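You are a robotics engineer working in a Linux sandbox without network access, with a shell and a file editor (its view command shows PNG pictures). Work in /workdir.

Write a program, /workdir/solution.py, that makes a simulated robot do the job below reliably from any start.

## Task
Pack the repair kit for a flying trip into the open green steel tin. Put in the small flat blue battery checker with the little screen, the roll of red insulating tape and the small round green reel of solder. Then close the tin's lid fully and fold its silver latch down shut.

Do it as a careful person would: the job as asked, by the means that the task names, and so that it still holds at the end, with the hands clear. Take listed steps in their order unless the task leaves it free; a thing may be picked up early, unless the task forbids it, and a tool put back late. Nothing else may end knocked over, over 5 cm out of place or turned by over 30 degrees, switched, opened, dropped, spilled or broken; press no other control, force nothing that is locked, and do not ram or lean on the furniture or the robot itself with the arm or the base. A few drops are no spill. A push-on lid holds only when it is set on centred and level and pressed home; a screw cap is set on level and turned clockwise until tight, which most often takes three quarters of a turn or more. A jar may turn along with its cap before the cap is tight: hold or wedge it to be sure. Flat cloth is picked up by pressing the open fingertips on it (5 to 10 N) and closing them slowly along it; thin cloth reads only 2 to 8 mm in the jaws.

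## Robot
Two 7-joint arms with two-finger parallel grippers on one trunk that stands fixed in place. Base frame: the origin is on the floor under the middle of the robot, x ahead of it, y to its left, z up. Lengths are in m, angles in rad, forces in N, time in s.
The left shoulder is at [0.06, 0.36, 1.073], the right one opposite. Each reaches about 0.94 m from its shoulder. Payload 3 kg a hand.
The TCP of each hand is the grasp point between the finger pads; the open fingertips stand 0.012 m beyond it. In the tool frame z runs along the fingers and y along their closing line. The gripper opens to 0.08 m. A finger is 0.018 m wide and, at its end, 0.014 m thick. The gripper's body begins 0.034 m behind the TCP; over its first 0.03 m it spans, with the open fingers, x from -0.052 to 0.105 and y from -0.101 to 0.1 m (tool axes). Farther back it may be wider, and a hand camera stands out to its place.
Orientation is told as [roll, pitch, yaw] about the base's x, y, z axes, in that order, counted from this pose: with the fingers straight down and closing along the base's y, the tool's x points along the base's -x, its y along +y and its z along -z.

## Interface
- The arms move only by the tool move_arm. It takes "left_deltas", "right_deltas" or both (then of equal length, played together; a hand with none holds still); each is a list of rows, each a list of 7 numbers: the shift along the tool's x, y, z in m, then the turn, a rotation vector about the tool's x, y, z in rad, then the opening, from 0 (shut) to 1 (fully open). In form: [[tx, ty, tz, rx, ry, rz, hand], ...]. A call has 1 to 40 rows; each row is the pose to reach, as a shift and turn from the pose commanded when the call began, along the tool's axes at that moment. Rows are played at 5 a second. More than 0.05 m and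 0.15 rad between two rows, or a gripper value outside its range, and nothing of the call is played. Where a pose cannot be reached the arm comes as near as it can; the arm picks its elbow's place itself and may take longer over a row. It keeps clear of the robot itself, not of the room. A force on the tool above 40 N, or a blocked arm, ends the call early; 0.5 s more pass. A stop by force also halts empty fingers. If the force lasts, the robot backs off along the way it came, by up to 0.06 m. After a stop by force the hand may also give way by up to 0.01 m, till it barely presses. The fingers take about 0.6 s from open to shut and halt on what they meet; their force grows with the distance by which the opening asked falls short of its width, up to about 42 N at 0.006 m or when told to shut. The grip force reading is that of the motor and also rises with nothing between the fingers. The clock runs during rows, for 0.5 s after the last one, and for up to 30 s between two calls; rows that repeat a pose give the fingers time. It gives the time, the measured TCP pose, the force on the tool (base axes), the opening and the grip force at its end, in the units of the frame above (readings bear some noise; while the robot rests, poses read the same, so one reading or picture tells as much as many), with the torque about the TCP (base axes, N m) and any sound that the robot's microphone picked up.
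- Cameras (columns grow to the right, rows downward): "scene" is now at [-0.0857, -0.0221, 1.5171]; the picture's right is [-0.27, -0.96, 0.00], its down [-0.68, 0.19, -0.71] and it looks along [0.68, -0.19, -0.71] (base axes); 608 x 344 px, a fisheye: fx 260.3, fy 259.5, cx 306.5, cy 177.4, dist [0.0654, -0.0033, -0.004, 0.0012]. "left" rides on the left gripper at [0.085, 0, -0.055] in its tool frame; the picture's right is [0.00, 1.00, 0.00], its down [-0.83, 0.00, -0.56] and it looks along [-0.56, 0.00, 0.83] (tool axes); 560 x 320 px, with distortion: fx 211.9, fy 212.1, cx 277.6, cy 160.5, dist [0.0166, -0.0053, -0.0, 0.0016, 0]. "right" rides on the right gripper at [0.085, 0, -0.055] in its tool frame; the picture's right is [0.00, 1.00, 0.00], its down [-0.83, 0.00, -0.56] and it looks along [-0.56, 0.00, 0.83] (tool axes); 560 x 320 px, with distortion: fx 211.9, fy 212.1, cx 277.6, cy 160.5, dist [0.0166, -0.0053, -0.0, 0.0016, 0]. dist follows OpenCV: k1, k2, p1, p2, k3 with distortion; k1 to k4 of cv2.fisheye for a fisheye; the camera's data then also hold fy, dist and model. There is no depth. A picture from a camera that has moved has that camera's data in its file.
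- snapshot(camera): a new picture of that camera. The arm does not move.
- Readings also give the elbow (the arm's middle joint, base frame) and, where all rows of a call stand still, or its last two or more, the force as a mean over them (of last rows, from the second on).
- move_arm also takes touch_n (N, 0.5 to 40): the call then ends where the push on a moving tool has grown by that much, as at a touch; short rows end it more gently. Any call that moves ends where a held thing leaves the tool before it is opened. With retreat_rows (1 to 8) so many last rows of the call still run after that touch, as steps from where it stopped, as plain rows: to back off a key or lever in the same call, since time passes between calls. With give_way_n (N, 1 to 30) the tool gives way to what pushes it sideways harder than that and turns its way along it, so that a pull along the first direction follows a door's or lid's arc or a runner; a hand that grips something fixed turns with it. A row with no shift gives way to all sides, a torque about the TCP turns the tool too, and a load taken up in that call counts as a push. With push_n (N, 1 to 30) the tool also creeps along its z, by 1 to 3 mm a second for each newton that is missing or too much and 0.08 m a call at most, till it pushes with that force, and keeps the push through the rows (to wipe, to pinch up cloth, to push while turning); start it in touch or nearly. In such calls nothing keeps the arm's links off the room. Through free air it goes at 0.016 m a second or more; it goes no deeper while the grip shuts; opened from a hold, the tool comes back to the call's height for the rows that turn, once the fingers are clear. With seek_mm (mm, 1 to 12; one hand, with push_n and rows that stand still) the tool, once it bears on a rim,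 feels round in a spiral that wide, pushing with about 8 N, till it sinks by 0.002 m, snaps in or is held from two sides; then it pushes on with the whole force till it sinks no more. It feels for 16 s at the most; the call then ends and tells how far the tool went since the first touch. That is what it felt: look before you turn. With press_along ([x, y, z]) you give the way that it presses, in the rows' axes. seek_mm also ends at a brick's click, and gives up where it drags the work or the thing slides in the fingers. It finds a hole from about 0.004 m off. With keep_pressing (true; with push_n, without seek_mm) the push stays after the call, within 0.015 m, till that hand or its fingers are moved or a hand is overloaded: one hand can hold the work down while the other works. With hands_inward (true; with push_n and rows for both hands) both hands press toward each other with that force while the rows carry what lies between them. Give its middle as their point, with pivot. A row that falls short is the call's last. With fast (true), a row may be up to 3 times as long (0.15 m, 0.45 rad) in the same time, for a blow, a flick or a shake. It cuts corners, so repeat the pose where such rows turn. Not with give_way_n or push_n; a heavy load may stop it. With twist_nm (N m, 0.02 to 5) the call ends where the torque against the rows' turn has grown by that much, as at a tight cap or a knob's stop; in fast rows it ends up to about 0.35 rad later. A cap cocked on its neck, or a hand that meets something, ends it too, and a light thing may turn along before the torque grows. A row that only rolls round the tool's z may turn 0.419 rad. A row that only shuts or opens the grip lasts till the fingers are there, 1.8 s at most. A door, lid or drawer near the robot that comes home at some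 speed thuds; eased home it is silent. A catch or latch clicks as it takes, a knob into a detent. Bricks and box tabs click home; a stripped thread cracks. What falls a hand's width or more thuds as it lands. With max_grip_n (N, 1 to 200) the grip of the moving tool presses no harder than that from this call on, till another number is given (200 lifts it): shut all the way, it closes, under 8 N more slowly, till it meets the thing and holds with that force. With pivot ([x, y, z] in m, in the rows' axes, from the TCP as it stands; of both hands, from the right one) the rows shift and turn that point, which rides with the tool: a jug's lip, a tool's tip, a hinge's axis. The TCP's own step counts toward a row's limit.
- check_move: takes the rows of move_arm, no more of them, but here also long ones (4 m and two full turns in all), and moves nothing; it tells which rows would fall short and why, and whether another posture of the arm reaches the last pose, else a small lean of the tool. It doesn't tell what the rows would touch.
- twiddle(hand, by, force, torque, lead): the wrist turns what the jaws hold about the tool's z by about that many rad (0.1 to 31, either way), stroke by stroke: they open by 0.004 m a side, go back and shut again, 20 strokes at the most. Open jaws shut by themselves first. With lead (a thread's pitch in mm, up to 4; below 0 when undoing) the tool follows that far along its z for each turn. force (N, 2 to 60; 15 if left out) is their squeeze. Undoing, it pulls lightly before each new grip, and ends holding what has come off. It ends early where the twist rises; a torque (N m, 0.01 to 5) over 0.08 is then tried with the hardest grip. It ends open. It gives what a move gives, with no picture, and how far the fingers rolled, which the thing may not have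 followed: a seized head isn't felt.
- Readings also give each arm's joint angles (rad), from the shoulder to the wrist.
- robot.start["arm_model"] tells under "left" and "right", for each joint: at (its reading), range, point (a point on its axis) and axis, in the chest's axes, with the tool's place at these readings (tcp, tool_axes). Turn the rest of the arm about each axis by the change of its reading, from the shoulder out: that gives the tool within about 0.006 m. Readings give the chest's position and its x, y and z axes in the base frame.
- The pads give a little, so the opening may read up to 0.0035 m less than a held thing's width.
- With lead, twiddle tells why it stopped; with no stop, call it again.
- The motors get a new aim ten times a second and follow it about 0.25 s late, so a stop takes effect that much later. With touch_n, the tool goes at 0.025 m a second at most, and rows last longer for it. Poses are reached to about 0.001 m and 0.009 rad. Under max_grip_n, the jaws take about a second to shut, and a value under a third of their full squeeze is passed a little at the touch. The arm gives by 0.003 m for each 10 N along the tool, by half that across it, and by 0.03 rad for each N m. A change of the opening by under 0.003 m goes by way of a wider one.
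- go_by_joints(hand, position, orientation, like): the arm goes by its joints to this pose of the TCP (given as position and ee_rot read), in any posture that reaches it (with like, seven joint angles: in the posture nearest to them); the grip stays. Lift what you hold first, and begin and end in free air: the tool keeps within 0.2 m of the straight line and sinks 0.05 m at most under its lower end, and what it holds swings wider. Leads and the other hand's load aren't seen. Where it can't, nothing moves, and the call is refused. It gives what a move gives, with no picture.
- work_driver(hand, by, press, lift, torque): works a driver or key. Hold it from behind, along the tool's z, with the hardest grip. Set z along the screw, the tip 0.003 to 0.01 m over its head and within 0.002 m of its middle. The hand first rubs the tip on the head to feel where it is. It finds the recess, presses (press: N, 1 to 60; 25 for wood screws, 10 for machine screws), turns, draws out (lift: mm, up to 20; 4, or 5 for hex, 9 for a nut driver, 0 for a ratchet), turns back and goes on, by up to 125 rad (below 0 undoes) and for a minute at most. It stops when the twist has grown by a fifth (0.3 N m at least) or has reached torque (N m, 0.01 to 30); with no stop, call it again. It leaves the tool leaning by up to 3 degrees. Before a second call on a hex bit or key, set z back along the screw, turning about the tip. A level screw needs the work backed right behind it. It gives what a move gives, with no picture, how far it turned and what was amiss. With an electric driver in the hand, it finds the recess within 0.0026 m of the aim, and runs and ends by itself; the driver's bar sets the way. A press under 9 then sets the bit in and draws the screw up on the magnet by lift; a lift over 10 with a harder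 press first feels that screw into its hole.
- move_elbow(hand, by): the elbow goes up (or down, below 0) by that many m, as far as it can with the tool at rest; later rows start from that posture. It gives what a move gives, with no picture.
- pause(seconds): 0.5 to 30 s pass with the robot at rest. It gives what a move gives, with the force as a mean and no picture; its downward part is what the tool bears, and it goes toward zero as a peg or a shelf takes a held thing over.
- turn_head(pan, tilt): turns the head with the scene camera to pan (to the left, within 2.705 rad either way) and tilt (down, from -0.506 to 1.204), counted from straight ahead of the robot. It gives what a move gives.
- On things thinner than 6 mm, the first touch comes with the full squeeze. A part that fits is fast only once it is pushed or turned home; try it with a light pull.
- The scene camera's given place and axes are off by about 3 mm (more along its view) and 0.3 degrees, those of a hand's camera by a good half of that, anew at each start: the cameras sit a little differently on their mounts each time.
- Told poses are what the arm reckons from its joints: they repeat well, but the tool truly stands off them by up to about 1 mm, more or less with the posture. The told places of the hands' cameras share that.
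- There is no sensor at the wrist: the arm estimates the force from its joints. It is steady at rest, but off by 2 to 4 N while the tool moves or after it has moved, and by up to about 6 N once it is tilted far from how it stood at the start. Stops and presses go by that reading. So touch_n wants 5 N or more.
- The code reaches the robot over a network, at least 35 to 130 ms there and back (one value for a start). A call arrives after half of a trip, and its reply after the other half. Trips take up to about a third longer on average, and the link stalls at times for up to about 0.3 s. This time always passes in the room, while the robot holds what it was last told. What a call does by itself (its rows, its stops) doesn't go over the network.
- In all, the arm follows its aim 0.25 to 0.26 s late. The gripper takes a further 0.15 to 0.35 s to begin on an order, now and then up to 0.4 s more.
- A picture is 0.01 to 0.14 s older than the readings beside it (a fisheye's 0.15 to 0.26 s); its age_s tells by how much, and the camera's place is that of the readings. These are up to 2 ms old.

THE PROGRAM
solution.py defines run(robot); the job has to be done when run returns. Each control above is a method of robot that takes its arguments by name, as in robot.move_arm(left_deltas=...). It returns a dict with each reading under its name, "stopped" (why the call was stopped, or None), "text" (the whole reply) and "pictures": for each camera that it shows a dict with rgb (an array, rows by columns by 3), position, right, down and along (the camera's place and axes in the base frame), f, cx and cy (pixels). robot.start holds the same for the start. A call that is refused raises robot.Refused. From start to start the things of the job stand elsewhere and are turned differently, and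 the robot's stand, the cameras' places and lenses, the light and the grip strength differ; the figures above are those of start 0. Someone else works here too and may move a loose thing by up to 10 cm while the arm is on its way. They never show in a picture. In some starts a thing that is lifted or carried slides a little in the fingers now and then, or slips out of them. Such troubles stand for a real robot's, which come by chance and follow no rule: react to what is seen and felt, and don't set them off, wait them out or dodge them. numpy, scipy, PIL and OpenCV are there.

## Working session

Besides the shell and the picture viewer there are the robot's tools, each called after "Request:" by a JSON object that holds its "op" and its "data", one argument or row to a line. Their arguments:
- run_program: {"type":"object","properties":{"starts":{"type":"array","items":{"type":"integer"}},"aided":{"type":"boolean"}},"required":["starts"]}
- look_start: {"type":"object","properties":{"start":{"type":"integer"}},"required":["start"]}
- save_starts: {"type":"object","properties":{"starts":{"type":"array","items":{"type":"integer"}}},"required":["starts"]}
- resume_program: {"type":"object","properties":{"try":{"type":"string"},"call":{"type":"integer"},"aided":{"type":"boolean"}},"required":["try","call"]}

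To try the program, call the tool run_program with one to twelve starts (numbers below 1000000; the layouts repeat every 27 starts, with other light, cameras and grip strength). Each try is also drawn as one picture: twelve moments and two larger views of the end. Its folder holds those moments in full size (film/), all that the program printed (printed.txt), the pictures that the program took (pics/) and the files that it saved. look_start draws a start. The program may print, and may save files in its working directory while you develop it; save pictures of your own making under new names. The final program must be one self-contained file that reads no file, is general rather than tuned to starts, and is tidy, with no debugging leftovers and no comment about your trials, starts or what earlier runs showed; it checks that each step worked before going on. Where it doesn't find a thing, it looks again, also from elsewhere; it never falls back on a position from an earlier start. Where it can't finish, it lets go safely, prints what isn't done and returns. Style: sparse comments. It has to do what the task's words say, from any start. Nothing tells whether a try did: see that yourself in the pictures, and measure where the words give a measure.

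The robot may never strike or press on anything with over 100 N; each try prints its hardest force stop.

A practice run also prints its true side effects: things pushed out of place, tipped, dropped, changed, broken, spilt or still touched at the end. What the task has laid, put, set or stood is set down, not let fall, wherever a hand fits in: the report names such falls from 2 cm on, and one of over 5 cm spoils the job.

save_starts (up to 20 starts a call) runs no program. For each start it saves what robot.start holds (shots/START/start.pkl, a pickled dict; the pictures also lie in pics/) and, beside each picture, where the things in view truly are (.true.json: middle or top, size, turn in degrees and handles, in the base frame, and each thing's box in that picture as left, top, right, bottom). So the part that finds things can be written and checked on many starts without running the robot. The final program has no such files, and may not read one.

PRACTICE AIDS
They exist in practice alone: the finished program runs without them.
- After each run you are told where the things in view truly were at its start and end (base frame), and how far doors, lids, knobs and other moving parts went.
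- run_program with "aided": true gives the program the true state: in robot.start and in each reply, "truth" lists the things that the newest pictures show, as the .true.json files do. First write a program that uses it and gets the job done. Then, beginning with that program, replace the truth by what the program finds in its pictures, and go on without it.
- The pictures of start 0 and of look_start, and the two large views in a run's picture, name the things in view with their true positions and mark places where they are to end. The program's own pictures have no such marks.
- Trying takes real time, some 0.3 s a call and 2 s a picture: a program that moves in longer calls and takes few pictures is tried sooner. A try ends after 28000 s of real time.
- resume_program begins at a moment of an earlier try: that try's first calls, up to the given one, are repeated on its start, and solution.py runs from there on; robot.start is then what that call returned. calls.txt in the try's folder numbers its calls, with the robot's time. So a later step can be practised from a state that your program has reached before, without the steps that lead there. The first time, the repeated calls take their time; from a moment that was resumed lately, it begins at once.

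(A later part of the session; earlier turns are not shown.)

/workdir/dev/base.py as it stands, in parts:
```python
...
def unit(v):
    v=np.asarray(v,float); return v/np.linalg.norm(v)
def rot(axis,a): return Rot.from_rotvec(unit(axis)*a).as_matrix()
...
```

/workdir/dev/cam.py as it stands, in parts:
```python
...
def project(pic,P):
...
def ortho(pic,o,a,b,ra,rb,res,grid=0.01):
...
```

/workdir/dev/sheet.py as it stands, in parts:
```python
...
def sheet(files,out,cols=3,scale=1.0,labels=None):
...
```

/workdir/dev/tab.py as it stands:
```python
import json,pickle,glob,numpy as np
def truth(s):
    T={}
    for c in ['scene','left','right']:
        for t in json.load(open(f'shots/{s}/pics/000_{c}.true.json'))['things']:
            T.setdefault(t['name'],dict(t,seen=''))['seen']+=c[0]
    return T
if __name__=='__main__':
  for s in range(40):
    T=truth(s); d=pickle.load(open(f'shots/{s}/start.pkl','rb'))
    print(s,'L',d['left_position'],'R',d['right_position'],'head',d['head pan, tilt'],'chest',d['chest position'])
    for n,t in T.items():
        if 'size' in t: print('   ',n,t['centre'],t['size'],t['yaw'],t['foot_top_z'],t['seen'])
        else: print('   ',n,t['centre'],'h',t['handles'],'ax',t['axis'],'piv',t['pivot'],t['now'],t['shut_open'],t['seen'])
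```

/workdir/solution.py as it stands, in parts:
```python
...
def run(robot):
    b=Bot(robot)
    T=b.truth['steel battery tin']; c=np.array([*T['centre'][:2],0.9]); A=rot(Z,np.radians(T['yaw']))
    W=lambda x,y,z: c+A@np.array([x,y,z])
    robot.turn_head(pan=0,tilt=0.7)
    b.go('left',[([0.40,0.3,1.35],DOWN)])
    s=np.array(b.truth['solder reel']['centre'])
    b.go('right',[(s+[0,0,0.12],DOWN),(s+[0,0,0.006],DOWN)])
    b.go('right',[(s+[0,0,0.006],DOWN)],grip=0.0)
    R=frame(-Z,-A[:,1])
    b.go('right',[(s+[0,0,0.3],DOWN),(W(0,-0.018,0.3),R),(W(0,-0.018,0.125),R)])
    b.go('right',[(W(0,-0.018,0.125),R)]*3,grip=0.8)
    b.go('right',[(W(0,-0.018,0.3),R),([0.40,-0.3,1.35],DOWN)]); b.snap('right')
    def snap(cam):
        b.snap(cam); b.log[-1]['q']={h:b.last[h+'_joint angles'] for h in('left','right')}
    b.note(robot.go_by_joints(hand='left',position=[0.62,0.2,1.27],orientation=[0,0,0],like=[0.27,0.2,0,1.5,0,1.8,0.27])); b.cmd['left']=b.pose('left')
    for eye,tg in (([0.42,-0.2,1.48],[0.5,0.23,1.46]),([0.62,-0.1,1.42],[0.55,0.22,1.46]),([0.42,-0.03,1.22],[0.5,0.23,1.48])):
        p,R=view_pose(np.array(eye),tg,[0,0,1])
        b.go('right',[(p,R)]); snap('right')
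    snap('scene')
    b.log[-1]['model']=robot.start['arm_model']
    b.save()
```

```bash
cd /workdir; cat > dev/kin0.py <<'E'
from base import *
def fk(M,h,q):
    m=M[h]; R=np.eye(3); t=np.array([0,0,1.0729]); ax=[];pt=[]
    for i in range(7):
        a=np.array(m['axis'][i]); p=np.array(m['point'][i])
        ax.append(R@unit(a)); pt.append(R@p+t)
        Q=rot(a,q[i]-m['at'][i]); t=t+R@(p-Q@p); R=R@Q
    return R@m['tcp']+t,R@np.array(m['tool_axes']).T,np.array(ax),np.array(pt)
E
cat > /tmp/m.py <<'E'
import sys; sys.path.insert(0,'dev')
from kin0 import *; from cam import *; from sheet import sheet
L=pickle.load(open('runs/010_start1/log.pkl','rb')); M=L[-1]['model']
ims=[]
for e in L[1:4]:
    p,R,ax,pt=fk(M,'left',e['q']['left'])
    f=-ax[4]; s=ax[5]; n=np.cross(f,s)
    im=cv2.resize(e['pic']['rgb'][...,::-1],None,fx=1.6,fy=1.6,interpolation=cv2.INTER_CUBIC)
    for P in pt: cv2.circle(im,tuple((project(e['pic'],P)*1.6).astype(int)),3,(0,0,255),-1)
    ims.append(im)
e=L[1]; print(f,s,n,pt[5])
ims[0]=ortho(e['pic'],pt[5],f,-n*np.sign(n[2]),(-.3,.2),(-.12,.2),0.0006,0.02)
e=L[3]
ims.append(ortho(e['pic'],pt[5],f,s,(-.3,.2),(-.16,.16),0.0006,0.02))
sheet(ims,'/tmp/a.png',2,1,labels=['']*4)
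E
python3 /tmp/m.py
```

```text
[ 0.96108901 -0.27303692  0.04193761] [0.27315239 0.9619668  0.00276397] [-0.04109725  0.00879894  0.99911641] [0.53567355 0.22174122 1.47706115]
```

View /tmp/a.png

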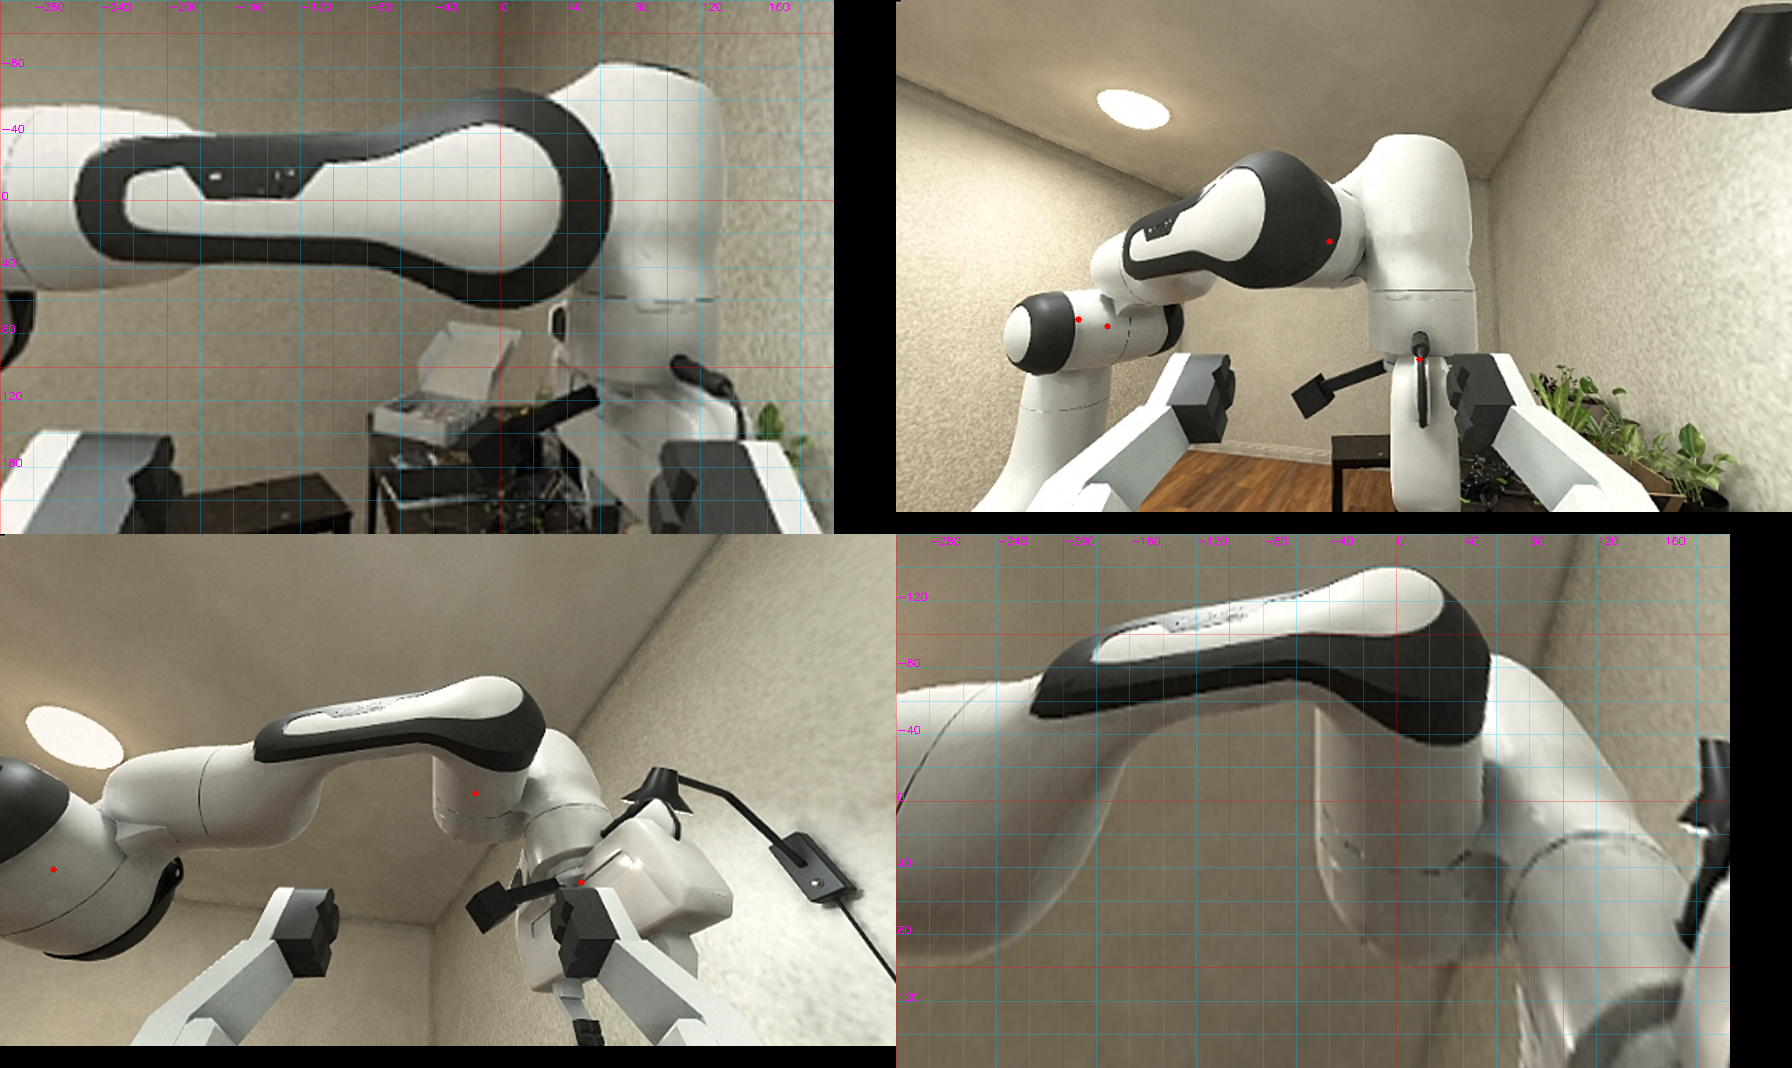

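```bash
mkdir -p /workdir/src; cd /workdir
cat > src/a_head.py <<'E'
"""Pack the battery checker, the tape and the solder into the tin, close its lid and fold the latch."""
import itertools

import cv2
import numpy as np
from scipy import ndimage
from scipy.spatial.transform import Rotation

HANDS = ("left", "right")
EX, EY, EZ = np.eye(3)
DOWN = np.diag([-1.0, 1.0, -1.0])
rad = np.radians

# Tin frame: origin under its middle, x along the hinge, +y towards the hinge, z up.
TIN_X, TIN_Y, TIN_H, WALL, TIN_FLOOR = 0.110, 0.068, 0.135, 0.002, 0.004
HINGE = np.array([0.0, 0.069, 0.137])
LID_OPEN, LATCH_OPEN = rad(98), rad(100)
LATCH_HINGE, LATCH_WIDTH = 0.132, 0.032
BENCH_GUESS = 0.9

# Width across the jaws, length, height.
SIZES = {"checker": (0.062, 0.088, 0.027), "tape": (0.062, 0.062, 0.019), "reel": (0.048, 0.048, 0.022)}


class Trouble(Exception):
    """A step did not go as planned."""


def unit(v):
    v = np.asarray(v, float)
    return v / np.linalg.norm(v, axis=-1, keepdims=True)


def wrap(a):
    return (a + np.pi) % (2 * np.pi) - np.pi


def turn(axis, angle):
    """Rotation matrices about the x, y or z axis (0, 1, 2)."""
    angle = np.asarray(angle, float)
    i, j = (axis + 1) % 3, (axis + 2) % 3
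    R = np.zeros(angle.shape + (3, 3))
    R[..., axis, axis] = 1
    R[..., i, i] = R[..., j, j] = np.cos(angle)
    R[..., j, i] = np.sin(angle)
    R[..., i, j] = -R[..., j, i]
    return R


def apply(R, v):
    return (R @ np.asarray(v, float)[..., None])[..., 0]


def transposed(R):
    return np.swapaxes(R, -1, -2)


def rotvec(R):
    return Rotation.from_matrix(R.reshape(-1, 3, 3)).as_rotvec().reshape(R.shape[:-1])


def tool_axes(yaw, pitch=0.0, roll=0.0):
    """Fingers down and the camera on the side opposite to yaw; pitch lifts the camera."""
    return turn(2, yaw) @ DOWN @ turn(1, pitch) @ turn(0, roll)


def grid(*axes):
    return np.array(list(itertools.product(*axes)), float)
E
cat > src/b_arm.py <<'E'


# ---------------------------------------------------------------- arm model

def hand_spheres():
    body = [(x, y, z, 0.014) for x, y, z in grid((-0.017, 0.017), np.linspace(-0.087, 0.087, 9), (-0.048, -0.095))]
    body += [(0, y, -0.068, 0.03) for y in np.linspace(-0.07, 0.07, 5)]
    body += [(0, y, -0.125, 0.028) for y in (-0.07, 0.07)]
    block = [(-0.039, y, z, 0.014) for y, z in grid((-0.008, 0.008), (-0.058, -0.073))]
    stalk = [(x, 0, -0.1075 + 0.4 * x, 0.0052) for x in np.arange(0.032, 0.08, 0.004)]
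    camera = [(0.094, 0, -0.067, 0.022)]
    wrist = [(x, y, -0.123, 0.015) for x, y in ((0.03, 0), (-0.03, 0), (0.02, 0.022), (0.02, -0.022),
                                                 (-0.02, 0.022), (-0.02, -0.022))]
    wrist += [(0, 0, z, 0.045) for z in (-0.15, -0.18, -0.21, -0.245)]
    return np.array(body + block + stalk + camera + wrist)


HAND_SPHERES = hand_spheres()
FINGER_SPHERES = np.array([(0, 0.007, 0.003, 0.009), (0, 0.011, -0.010, 0.010), (0, 0.015, -0.025, 0.012)])
# Along the forearm from the wrist's middle, towards the robot's middle, radius.
FOREARM_SPHERES = np.array([(0, 0, 0.05), (0, 0.045, 0.052), (0, 0.085, 0.052), (-0.06, 0.088, 0.036),
                            (-0.10, 0.08, 0.034), (-0.14, 0.068, 0.036), (-0.18, 0.04, 0.046),
                            (-0.22, 0.01, 0.056), (-0.27, 0, 0.057), (-0.32, 0, 0.058)])


def tool_spheres(p, R, width):
    """Centres and radii of spheres that cover the gripper at these poses."""
    fingers = FINGER_SPHERES + [0, width / 2, 0, 0]
    local = np.vstack([fingers, fingers * [1, -1, 1, 1], HAND_SPHERES])
    return p[..., None, :] + local[:, :3] @ transposed(R), local[:, 3]


class Arm:
    """Kinematics of one arm; every method takes whole batches of postures."""
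    UPPER, FORE, HAND = np.array([0.0825, 0, 0.316]), np.array([-0.0825, 0, 0.384]), np.array([-0.088, 0, 0.207])

    def __init__(self, side, start):
        model = start["arm_model"][side]
        self.side = side
        self.shoulder = np.array(start["chest position"]) + model["point"][0]
        self.inward = -np.sign(self.shoulder[1])
        self.sign = np.where(np.arange(7) % 2 == 0, np.sign(model["axis"][0][2]), 1.0)
        self.low, self.high = np.array(model["range"]).T

    def frames(self, q):
        q = q * self.sign
        F = [turn(2, q[..., 0])]
        for i in range(1, 7):
            F.append(F[-1] @ turn(2 - i % 2, q[..., i]))
        elbow = self.shoulder + F[2] @ self.UPPER
        wrist = elbow + F[3] @ self.FORE
        return F, elbow, wrist, wrist + F[5] @ self.HAND

    def pose(self, q):
        F, _, _, p = self.frames(q)
        return p, F[6]

    def slack(self, q):
        """Distance to the nearest joint limit or to the stretched arm."""
        limits = np.minimum(q - self.low, self.high - q).min(-1)
        return np.minimum(limits, q[..., 3] - 0.55)

    def swivel(self, q):
        """Angle of the elbow from its highest place."""
        F, _, wrist, _ = self.frames(q)
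        level = unit(np.cross(EZ, wrist - self.shoulder))
        return np.arccos(np.clip((F[3][..., 1] * level).sum(-1), -1, 1))

    def postures(self, p, R, step=0.08):
        """Joint angles that reach the poses, and the index of the pose for each."""
        rolls = np.arange(self.low[6] + 0.1, self.high[6] - 0.09, step) * self.sign[6]
        index, q7 = np.repeat(np.arange(len(p)), len(rolls)), np.tile(rolls, len(p))
        R6 = R[index] @ turn(2, -q7)
        reach = apply(transposed(R6), p[index] - R6 @ self.HAND - self.shoulder)
        a, b = np.linalg.norm(self.UPPER), np.linalg.norm(self.FORE)
        bend = ((reach ** 2).sum(-1) - a * a - b * b) / (2 * a * b)
        q4 = np.arccos(np.clip(bend, -1, 1)) + np.arccos(self.UPPER @ self.FORE / (a * b))
        seen = turn(1, -q4) @ self.UPPER + self.FORE
        side = -reach[:, 1] / seen[:, 0]
        ok = (np.abs(bend) < 1) & (np.abs(side) < 1)
        index, q7, q4, R6, reach, seen, side = (v[ok] for v in (index, q7, q4, R6, reach, seen, side))
        found = []
        for q5, flip in itertools.product((np.arcsin(side), wrap(np.pi - np.arcsin(side))), (1, -1)):
            q6 = wrap(np.arctan2(seen[:, 0] * np.cos(q5), seen[:, 2]) - np.arctan2(reach[:, 0], reach[:, 2]))
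            R3 = R6 @ turn(1, -q6) @ turn(2, -q5) @ turn(1, -q4)
            q1 = np.arctan2(flip * R3[:, 1, 2], flip * R3[:, 0, 2])
            q2 = flip * np.arccos(np.clip(R3[:, 2, 2], -1, 1))
            q3 = np.arctan2(flip * R3[:, 2, 1], -flip * R3[:, 2, 0])
            found.append(np.stack([q1, q2, q3, q4, q5, q6, q7], -1) * self.sign)
        q, index = np.concatenate(found), np.tile(index, 4)
        ok = (self.slack(q) > 0.1) & (np.abs(q[:, 0]) < 2.0) & (self.swivel(q) < rad(100))
        return q[ok], index[ok]

    def follow(self, q, P, R):
        """The postures that the robot's least-motion control takes along poses, and whether it gets through."""
        q = np.array(q, float)
        path, ok = [], np.ones(len(q), bool)
        for t in range(P.shape[1]):
            before = q
            for _ in range(3):
                F, elbow, wrist, p = self.frames(q)
                axes = np.stack([F[i][..., 2 - i % 2] for i in range(7)], 1) * self.sign[:, None]
                points = np.stack([np.broadcast_to(self.shoulder, p.shape)] * 3 + [elbow, wrist, wrist, p], 1)
                J = np.concatenate([np.cross(axes, p[:, None] - points), axes], -1)
                D = R[:, t] @ transposed(F[6])
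                miss = np.concatenate([P[:, t] - p, (D - transposed(D))[:, (2, 0, 1), (1, 2, 0)] / 2], -1)
                step = apply(J, np.linalg.solve(transposed(J) @ J + 1e-5 * np.eye(6), miss[..., None])[..., 0])
                q = q + np.clip(step, -0.5, 0.5)
            ok &= (np.abs(miss).max(-1) < 0.003) & (np.abs(q - before).max(-1) < 0.6)
            path.append(q)
        return np.stack(path, 1), ok

    def link_spheres(self, q):
        F, elbow, wrist, _ = self.frames(q)
        along, across = F[4][..., None, :, 2], F[4][..., None, :, 1] * self.inward
        fore = wrist[..., None, :] + FOREARM_SPHERES[:, :1] * along + FOREARM_SPHERES[:, 1:2] * across
        hinge = F[3][..., 1]
        rest = np.stack([wrist - 0.044 * F[5][..., 0], elbow - 0.06 * hinge, elbow + 0.06 * hinge,
                         self.shoulder + 0.2 * F[2][..., 2], self.shoulder + 0.1 * F[2][..., 2]], -2)
        return np.concatenate([fore, rest], -2), np.r_[FOREARM_SPHERES[:, 2], 0.05, 0.065, 0.065, 0.06, 0.06]

    def spheres(self, q, width):
        parts = tool_spheres(*self.pose(q), width), self.link_spheres(q)
        return np.concatenate([c for c, _ in parts], -2), np.concatenate([r for _, r in parts])


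# ---------------------------------------------------------------- the tin

def box_distance(P, middle, half):
    d = np.abs(P - np.float32(middle)) - np.float32(half)
    outside = np.maximum(d, 0)
    return np.sqrt((outside * outside).sum(-1)) + np.minimum(d.max(-1), 0)


class Tin:
    """Place of the tin, with the angles of its lid and latch."""

    def __init__(self, x, y, z, yaw, lid=LID_OPEN, latch=LATCH_OPEN):
        self.origin, self.yaw, self.lid, self.latch = np.array([x, y, z]), yaw, lid, latch
        self.axes = turn(2, yaw)

    def hinged(self, lid, latch):
        return Tin(*self.origin, self.yaw, lid, latch)

    def world(self, P):
        return self.origin + np.asarray(P, float) @ self.axes.T

    def local(self, P):
        return (P - self.origin) @ self.axes

    def lid_frame(self):
        """Origin and axes in the tin's frame: -y runs from the hinge to the free edge, z out of the top."""
        return HINGE, turn(0, -self.lid)

    def latch_frame(self):
        """Origin and axes in the tin's frame: -y runs to the latch's tip, z out of its face."""
        origin, axes = self.lid_frame()
        return origin + axes @ [0, -LATCH_HINGE, 0.001], turn(0, np.pi / 2 - self.lid - self.latch)

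    def on_lid(self, P):
        origin, axes = self.lid_frame()
        return self.world(origin + np.asarray(P, float) @ axes.T)

    def on_latch(self, P):
        origin, axes = self.latch_frame()
        return self.world(origin + np.asarray(P, float) @ axes.T)

    def distance(self, P, with_latch=True):
        """Signed distance of points from the walls, the lid, its handle and the latch."""
        P = self.local(P).astype(np.float32)
        outline = box_distance(P[..., :2], 0, (TIN_X - WALL / 2, TIN_Y - WALL / 2))
        d = np.hypot(outline, np.maximum(P[..., 2] - TIN_H + WALL / 2, 0)) - WALL / 2
        origin, axes = self.lid_frame()
        L = (P - np.float32(origin)) @ np.float32(axes)
        d = np.minimum(d, box_distance(L, (0, -0.069, 0.001), (0.111, 0.069, 0.002)))
        d = np.minimum(d, box_distance(L, (0, -0.1, 0.016), (0.048, 0.004, 0.015)))
        if with_latch:
            origin, axes = self.latch_frame()
            L = (P - np.float32(origin)) @ np.float32(axes)
            d = np.minimum(d, box_distance(L, (0, -0.024, 0.011), (0.016, 0.026, 0.006)))
        return d
E
cat > /tmp/m.py <<'E'
import sys,time,pickle; sys.path.insert(0,'dev')
exec(open('src/a_head.py').read()+open('src/b_arm.py').read())
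from tab import truth
D,M=pickle.load(open('runs/009_start1/log.pkl','rb'))
st=pickle.load(open('shots/1/start.pkl','rb')); arms={h:Arm(h,st) for h in HANDS}
print('fk',max(np.linalg.norm(arms[d['h']].pose(np.array(d['q']))[0]-d['pose'][0]) for d in D),max(np.abs(arms[d['h']].pose(np.array(d['q']))[1]-d['pose'][1]).max() for d in D))
for h in HANDS:
    p=np.array([[0.6,0,1.0]]);R=tool_axes(0.5,0.2,0.1)[None]; q,i=arms[h].postures(p,R); P,Q=arms[h].pose(q); print(len(q),np.abs(P-p).max(),np.abs(Q-R).max())
print(tool_axes(0,0.3)@[0.1,0,0])
for s in range(27):
    T=truth(s); t=T['steel battery tin']; tin=Tin(*t['centre'][:2],0.9,rad(t['yaw'])); t0=time.time()
    G=grid(rad(np.arange(-30,16,5)),rad(np.arange(-20,21,5)),(0.038,0.046,0.056,0.066),np.arange(0.05,0.1,0.004))
    Rl=tool_axes(np.pi/2,G[:,0],G[:,1])
    # the front rim crosses the tool's x axis plane at G[:,2]; the body is centred between the end walls
    h=TIN_H-G[:,3]
    y=-TIN_Y+(G[:,2]-h*Rl[:,2,0])/-Rl[:,1,0]
    x=Rl[:,0,2]*(0.034+h)/2*1.0
    pl=np.stack([x,y,G[:,3]],-1); p=tin.world(pl); R=tin.axes@Rl
    c,r=tool_spheres(p,R,0.075); cl=(tin.distance(c)-r)
    stalk=(r<0.006); ok=(cl[:,~stalk].min(1)>0.0035)&(cl[:,stalk].min(1)>0.0)
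    out=f"{s:2d} yaw {t['yaw']:5.0f} n={ok.sum()} "
    for hn in HANDS:
        a=arms[hn]; q,i=a.postures(p[ok],R[ok],0.05)
        if len(q)==0: out+=f" | {hn} unreachable                        "; continue
        c,r=a.link_spheres(q); cl=(tin.distance(c)-r).min(1); g=G[ok][i]; good=cl>0.008
        if not good.any(): out+=f" | {hn} blocked                            "; continue
        cost=g[:,3]*100+np.abs(g[:,0])+2*np.abs(g[:,1])+0.5*a.swivel(q)**2+100*~good; k=cost.argmin()
        out+=f" | {hn} z={g[k,3]:.3f} pit {np.degrees(g[k,0]):3.0f} roll {np.degrees(g[k,1]):3.0f} sw {np.degrees(a.swivel(q[k])):3.0f} n={good.sum():5d}"
    print(out,round(time.time()-t0,1))
E
python3 /tmp/m.py
```

```text
fk 0.0015507581129274445 0.003093878155594365
20 2.220446049250313e-16 3.608224830031759e-16
22 4.440892098500626e-16 3.885780586188048e-16
[-0.09553365  0.          0.02955202]
 0 yaw     6 n=1550  | left z=0.050 pit   0 roll   0 sw   9 n=28161 | right z=0.050 pit   0 roll   0 sw   2 n=19494 0.7
 1 yaw   -94 n=1550  | left z=0.050 pit   0 roll   0 sw   0 n=55467 | right z=0.050 pit   0 roll   0 sw   0 n=64777 1.7
 2 yaw    11 n=1550  | left z=0.050 pit   5 roll   0 sw  47 n= 3497 | right z=0.050 pit   0 roll   0 sw   5 n=22007 0.8
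 3 yaw     1 n=1550  | left z=0.050 pit   0 roll   0 sw   1 n=21612 | right z=0.070 pit -10 roll  10 sw   1 n= 1520 0.4
 4 yaw   -77 n=1550  | left z=0.050 pit   0 roll   0 sw   1 n=44681 | right z=0.050 pit   0 roll   0 sw   1 n=52755 1.2
 5 yaw   -69 n=1550  | left z=0.050 pit   0 roll   0 sw   2 n=31298 | right z=0.050 pit   0 roll   0 sw   1 n=20777 0.7
 6 yaw  -113 n=1550  | left z=0.050 pit   0 roll   0 sw   1 n=53924 | right z=0.050 pit   0 roll   0 sw   1 n=47909 1.2
 7 yaw  -173 n=1550  | left z=0.050 pit   0 roll   0 sw   1 n=31751 | right z=0.050 pit   0 roll   0 sw   7 n=20927 0.8
 8 yaw   -34 n=1550  | left z=0.050 pit   0 roll   0 sw   1 n=12432 | right z=0.050 pit   0 roll   0 sw   2 n=34469 0.7
 9 yaw    -8 n=1550  | left z=0.050 pit   0 roll   0 sw   2 n=20771 | right z=0.050 pit   0 roll   0 sw   2 n=18216 0.6
10 yaw   -12 n=1550  | left z=0.050 pit   0 roll   0 sw  13 n=20541 | right z=0.050 pit   0 roll   0 sw   0 n=39767 1.1
11 yaw  -111 n=1550  | left z=0.050 pit   0 roll   0 sw   1 n=59056 | right z=0.050 pit   0 roll   0 sw   0 n=53284 1.3
12 yaw  -135 n=1550  | left z=0.050 pit   0 roll   0 sw   1 n=61430 | right z=0.050 pit   0 roll   0 sw   1 n=43539 1.3
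13 yaw  -139 n=1550  | left z=0.050 pit   0 roll   0 sw   0 n=39019 | right z=0.050 pit   0 roll   0 sw   2 n=29218 0.9
14 yaw   -66 n=1550  | left z=0.050 pit   0 roll   0 sw   1 n=38139 | right z=0.050 pit   0 roll   0 sw   1 n=56155 1.2
15 yaw   -74 n=1550  | left z=0.050 pit   0 roll   0 sw   1 n=48925 | right z=0.050 pit   0 roll   0 sw   1 n=54764 1.2
16 yaw  -164 n=1550  | left z=0.050 pit   0 roll   0 sw   1 n=23843 | right z=0.050 pit   0 roll   0 sw   0 n=36855 0.8
17 yaw    87 n=1550  | left z=0.062 pit -15 roll  -5 sw  21 n= 5657 | right z=0.078 pit -20 roll   5 sw  27 n=  245 1.1
18 yaw   -19 n=1550  | left z=0.050 pit   0 roll   0 sw   1 n=25494 | right z=0.050 pit   0 roll   0 sw   1 n=24176 0.7
19 yaw    25 n=1550  | left z=0.050 pit   5 roll   0 sw  65 n= 4122 | right z=0.050 pit   0 roll   0 sw  18 n=17325 0.7
20 yaw   128 n=1550  | left z=0.062 pit -15 roll   0 sw  72 n= 3498 | right z=0.094 pit -10 roll   5 sw  15 n=   20 0.7
21 yaw   -69 n=1550  | left z=0.050 pit   0 roll   0 sw   2 n=31811 | right z=0.050 pit   0 roll   0 sw   1 n=38501 0.8
22 yaw    13 n=1550  | left z=0.062 pit -10 roll   5 sw  24 n=  194 | right z=0.050 pit   0 roll   0 sw  15 n=22232 0.9
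23 yaw    12 n=1550  | left z=0.050 pit   5 roll   0 sw  34 n= 4427 | right z=0.050 pit   0 roll   0 sw   4 n=15099 0.5
24 yaw   155 n=1550  | left z=0.050 pit   0 roll   0 sw  36 n=10934 | right z=0.062 pit -10 roll  -5 sw  27 n=  104 0.5
25 yaw  -137 n=1550  | left z=0.050 pit   0 roll   0 sw   0 n=40696 | right z=0.050 pit   0 roll   0 sw   2 n=33962 0.8
26 yaw  -156 n=1550  | left z=0.050 pit   0 roll   0 sw  28 n=21916 | right unreachable                         1.3
```

```bash
cd /workdir; cat > /tmp/m.py <<'E'
import sys,time,pickle; sys.path.insert(0,'dev')
exec(open('src/a_head.py').read()+open('src/b_arm.py').read())
from tab import truth; from cam import project,ortho; from sheet import sheet
rows=[];tiles=[]
for s in range(40):
    T=truth(s); st=pickle.load(open(f'shots/{s}/start.pkl','rb')); t=T['steel battery tin']; tin=Tin(*t['centre'][:2],0.9,rad(t['yaw']))
    for cam in('left','right','scene'):
        pic=st['pictures'][cam]; im=cv2.GaussianBlur(pic['rgb'].astype(np.float32),(0,0),0.7)
        def samp(P):
            uv=project(pic,P).round().astype(int); ok=(uv>=0).all(1)&(uv[:,0]<im.shape[1])&(uv[:,1]<im.shape[0])
            return np.median(im[uv[ok,1],uv[ok,0]],0) if ok.sum()>2 else np.full(3,np.nan)
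        a=np.linspace(0,6.28,16); ring=np.c_[np.cos(a),np.sin(a),0*a]
        c=lambda n,z: np.array([*T[n]['centre'][:2],0.9+z])
        tab=samp(np.vstack([c(n,0)+ring*0.065 for n in('insulating tape','solder reel','pack checker')]))
        ck=c('pack checker',0.024)+np.array([[x,y,0] for x in(-.025,.025) for y in np.linspace(-.035,.035,6)])@turn(2,rad(T['pack checker']['yaw'])).T
        rows.append([tab,samp(c('insulating tape',0.019)+ring*0.025),samp(c('solder reel',0.022)+ring*0.012),samp(ck),samp(tin.world(grid(np.linspace(-.09,.09,7),(-.04,0,.04),(.03,.07,.11))))])
    if s<12:
        for n,cam in(('pack checker','left'),('insulating tape','right'),('solder reel','right')):
            tiles.append(ortho(st['pictures'][cam],c(n,0.02),[0,1,0],[1,0,0],(-.075,.075),(-.075,.075),0.00125,0))
rows=np.array(rows); L=np.log(rows+4); ch=np.stack([L[...,0]-L[...,1],L[...,2]-L[...,1],L[...,1]],-1)
np.set_printoptions(precision=2,suppress=True)
for k,n in enumerate(['table','tape','reel','checker','tin']):
    print(n,'rgb',np.nanmedian(rows[:,k],0),'abs',np.nanpercentile(ch[:,k],[3,50,97],axis=0).T.tolist().__repr__()[:0],np.nanpercentile(ch[:,k],[3,50,97],axis=0).T.round(2).tolist(),'rel',np.nanpercentile(ch[:,k]-ch[:,0],[3,10,50,90,97],axis=0).T.round(2).tolist())
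sheet(tiles,'/tmp/a.png',12,1,labels=['']*99)
E
python3 /tmp/m.py
```

```text
table rgb [49.18 41.85 36.17] abs  [[0.05, 0.14, 0.23], [-0.2, -0.12, -0.05], [3.42, 3.83, 4.06]] rel [[0.0, 0.0, 0.0, 0.0, 0.0], [0.0, 0.0, 0.0, 0.0, 0.0], [0.0, 0.0, 0.0, 0.0, 0.0]]
tape rgb [122.24  46.9   38.42] abs  [[0.62, 0.9, 1.12], [-0.26, -0.17, -0.07], [3.43, 3.93, 4.24]] rel [[0.47, 0.59, 0.77, 0.91, 0.96], [-0.11, -0.09, -0.05, -0.0, 0.02], [-0.16, -0.05, 0.1, 0.26, 0.31]]
reel rgb [52.77 88.84 66.89] abs  [[-0.61, -0.52, -0.24], [-0.35, -0.29, -0.21], [3.97, 4.53, 4.83]] rel [[-0.74, -0.72, -0.66, -0.57, -0.35], [-0.21, -0.18, -0.16, -0.14, -0.11], [0.26, 0.57, 0.73, 0.83, 0.89]]
checker rgb [57.07 69.48 76.43] abs  [[-0.27, -0.17, -0.05], [-0.26, 0.1, 0.21], [3.93, 4.3, 4.61]] rel [[-0.41, -0.38, -0.3, -0.22, -0.18], [-0.12, 0.11, 0.22, 0.29, 0.32], [0.21, 0.3, 0.47, 0.64, 0.85]]
tin rgb [40.03 46.15 32.26] abs  [[-0.21, -0.13, -0.02], [-0.42, -0.32, -0.21], [3.55, 3.92, 4.34]] rel [[-0.33, -0.31, -0.27, -0.19, -0.16], [-0.27, -0.25, -0.2, -0.14, -0.12], [-0.25, -0.11, 0.12, 0.35, 0.47]]
```

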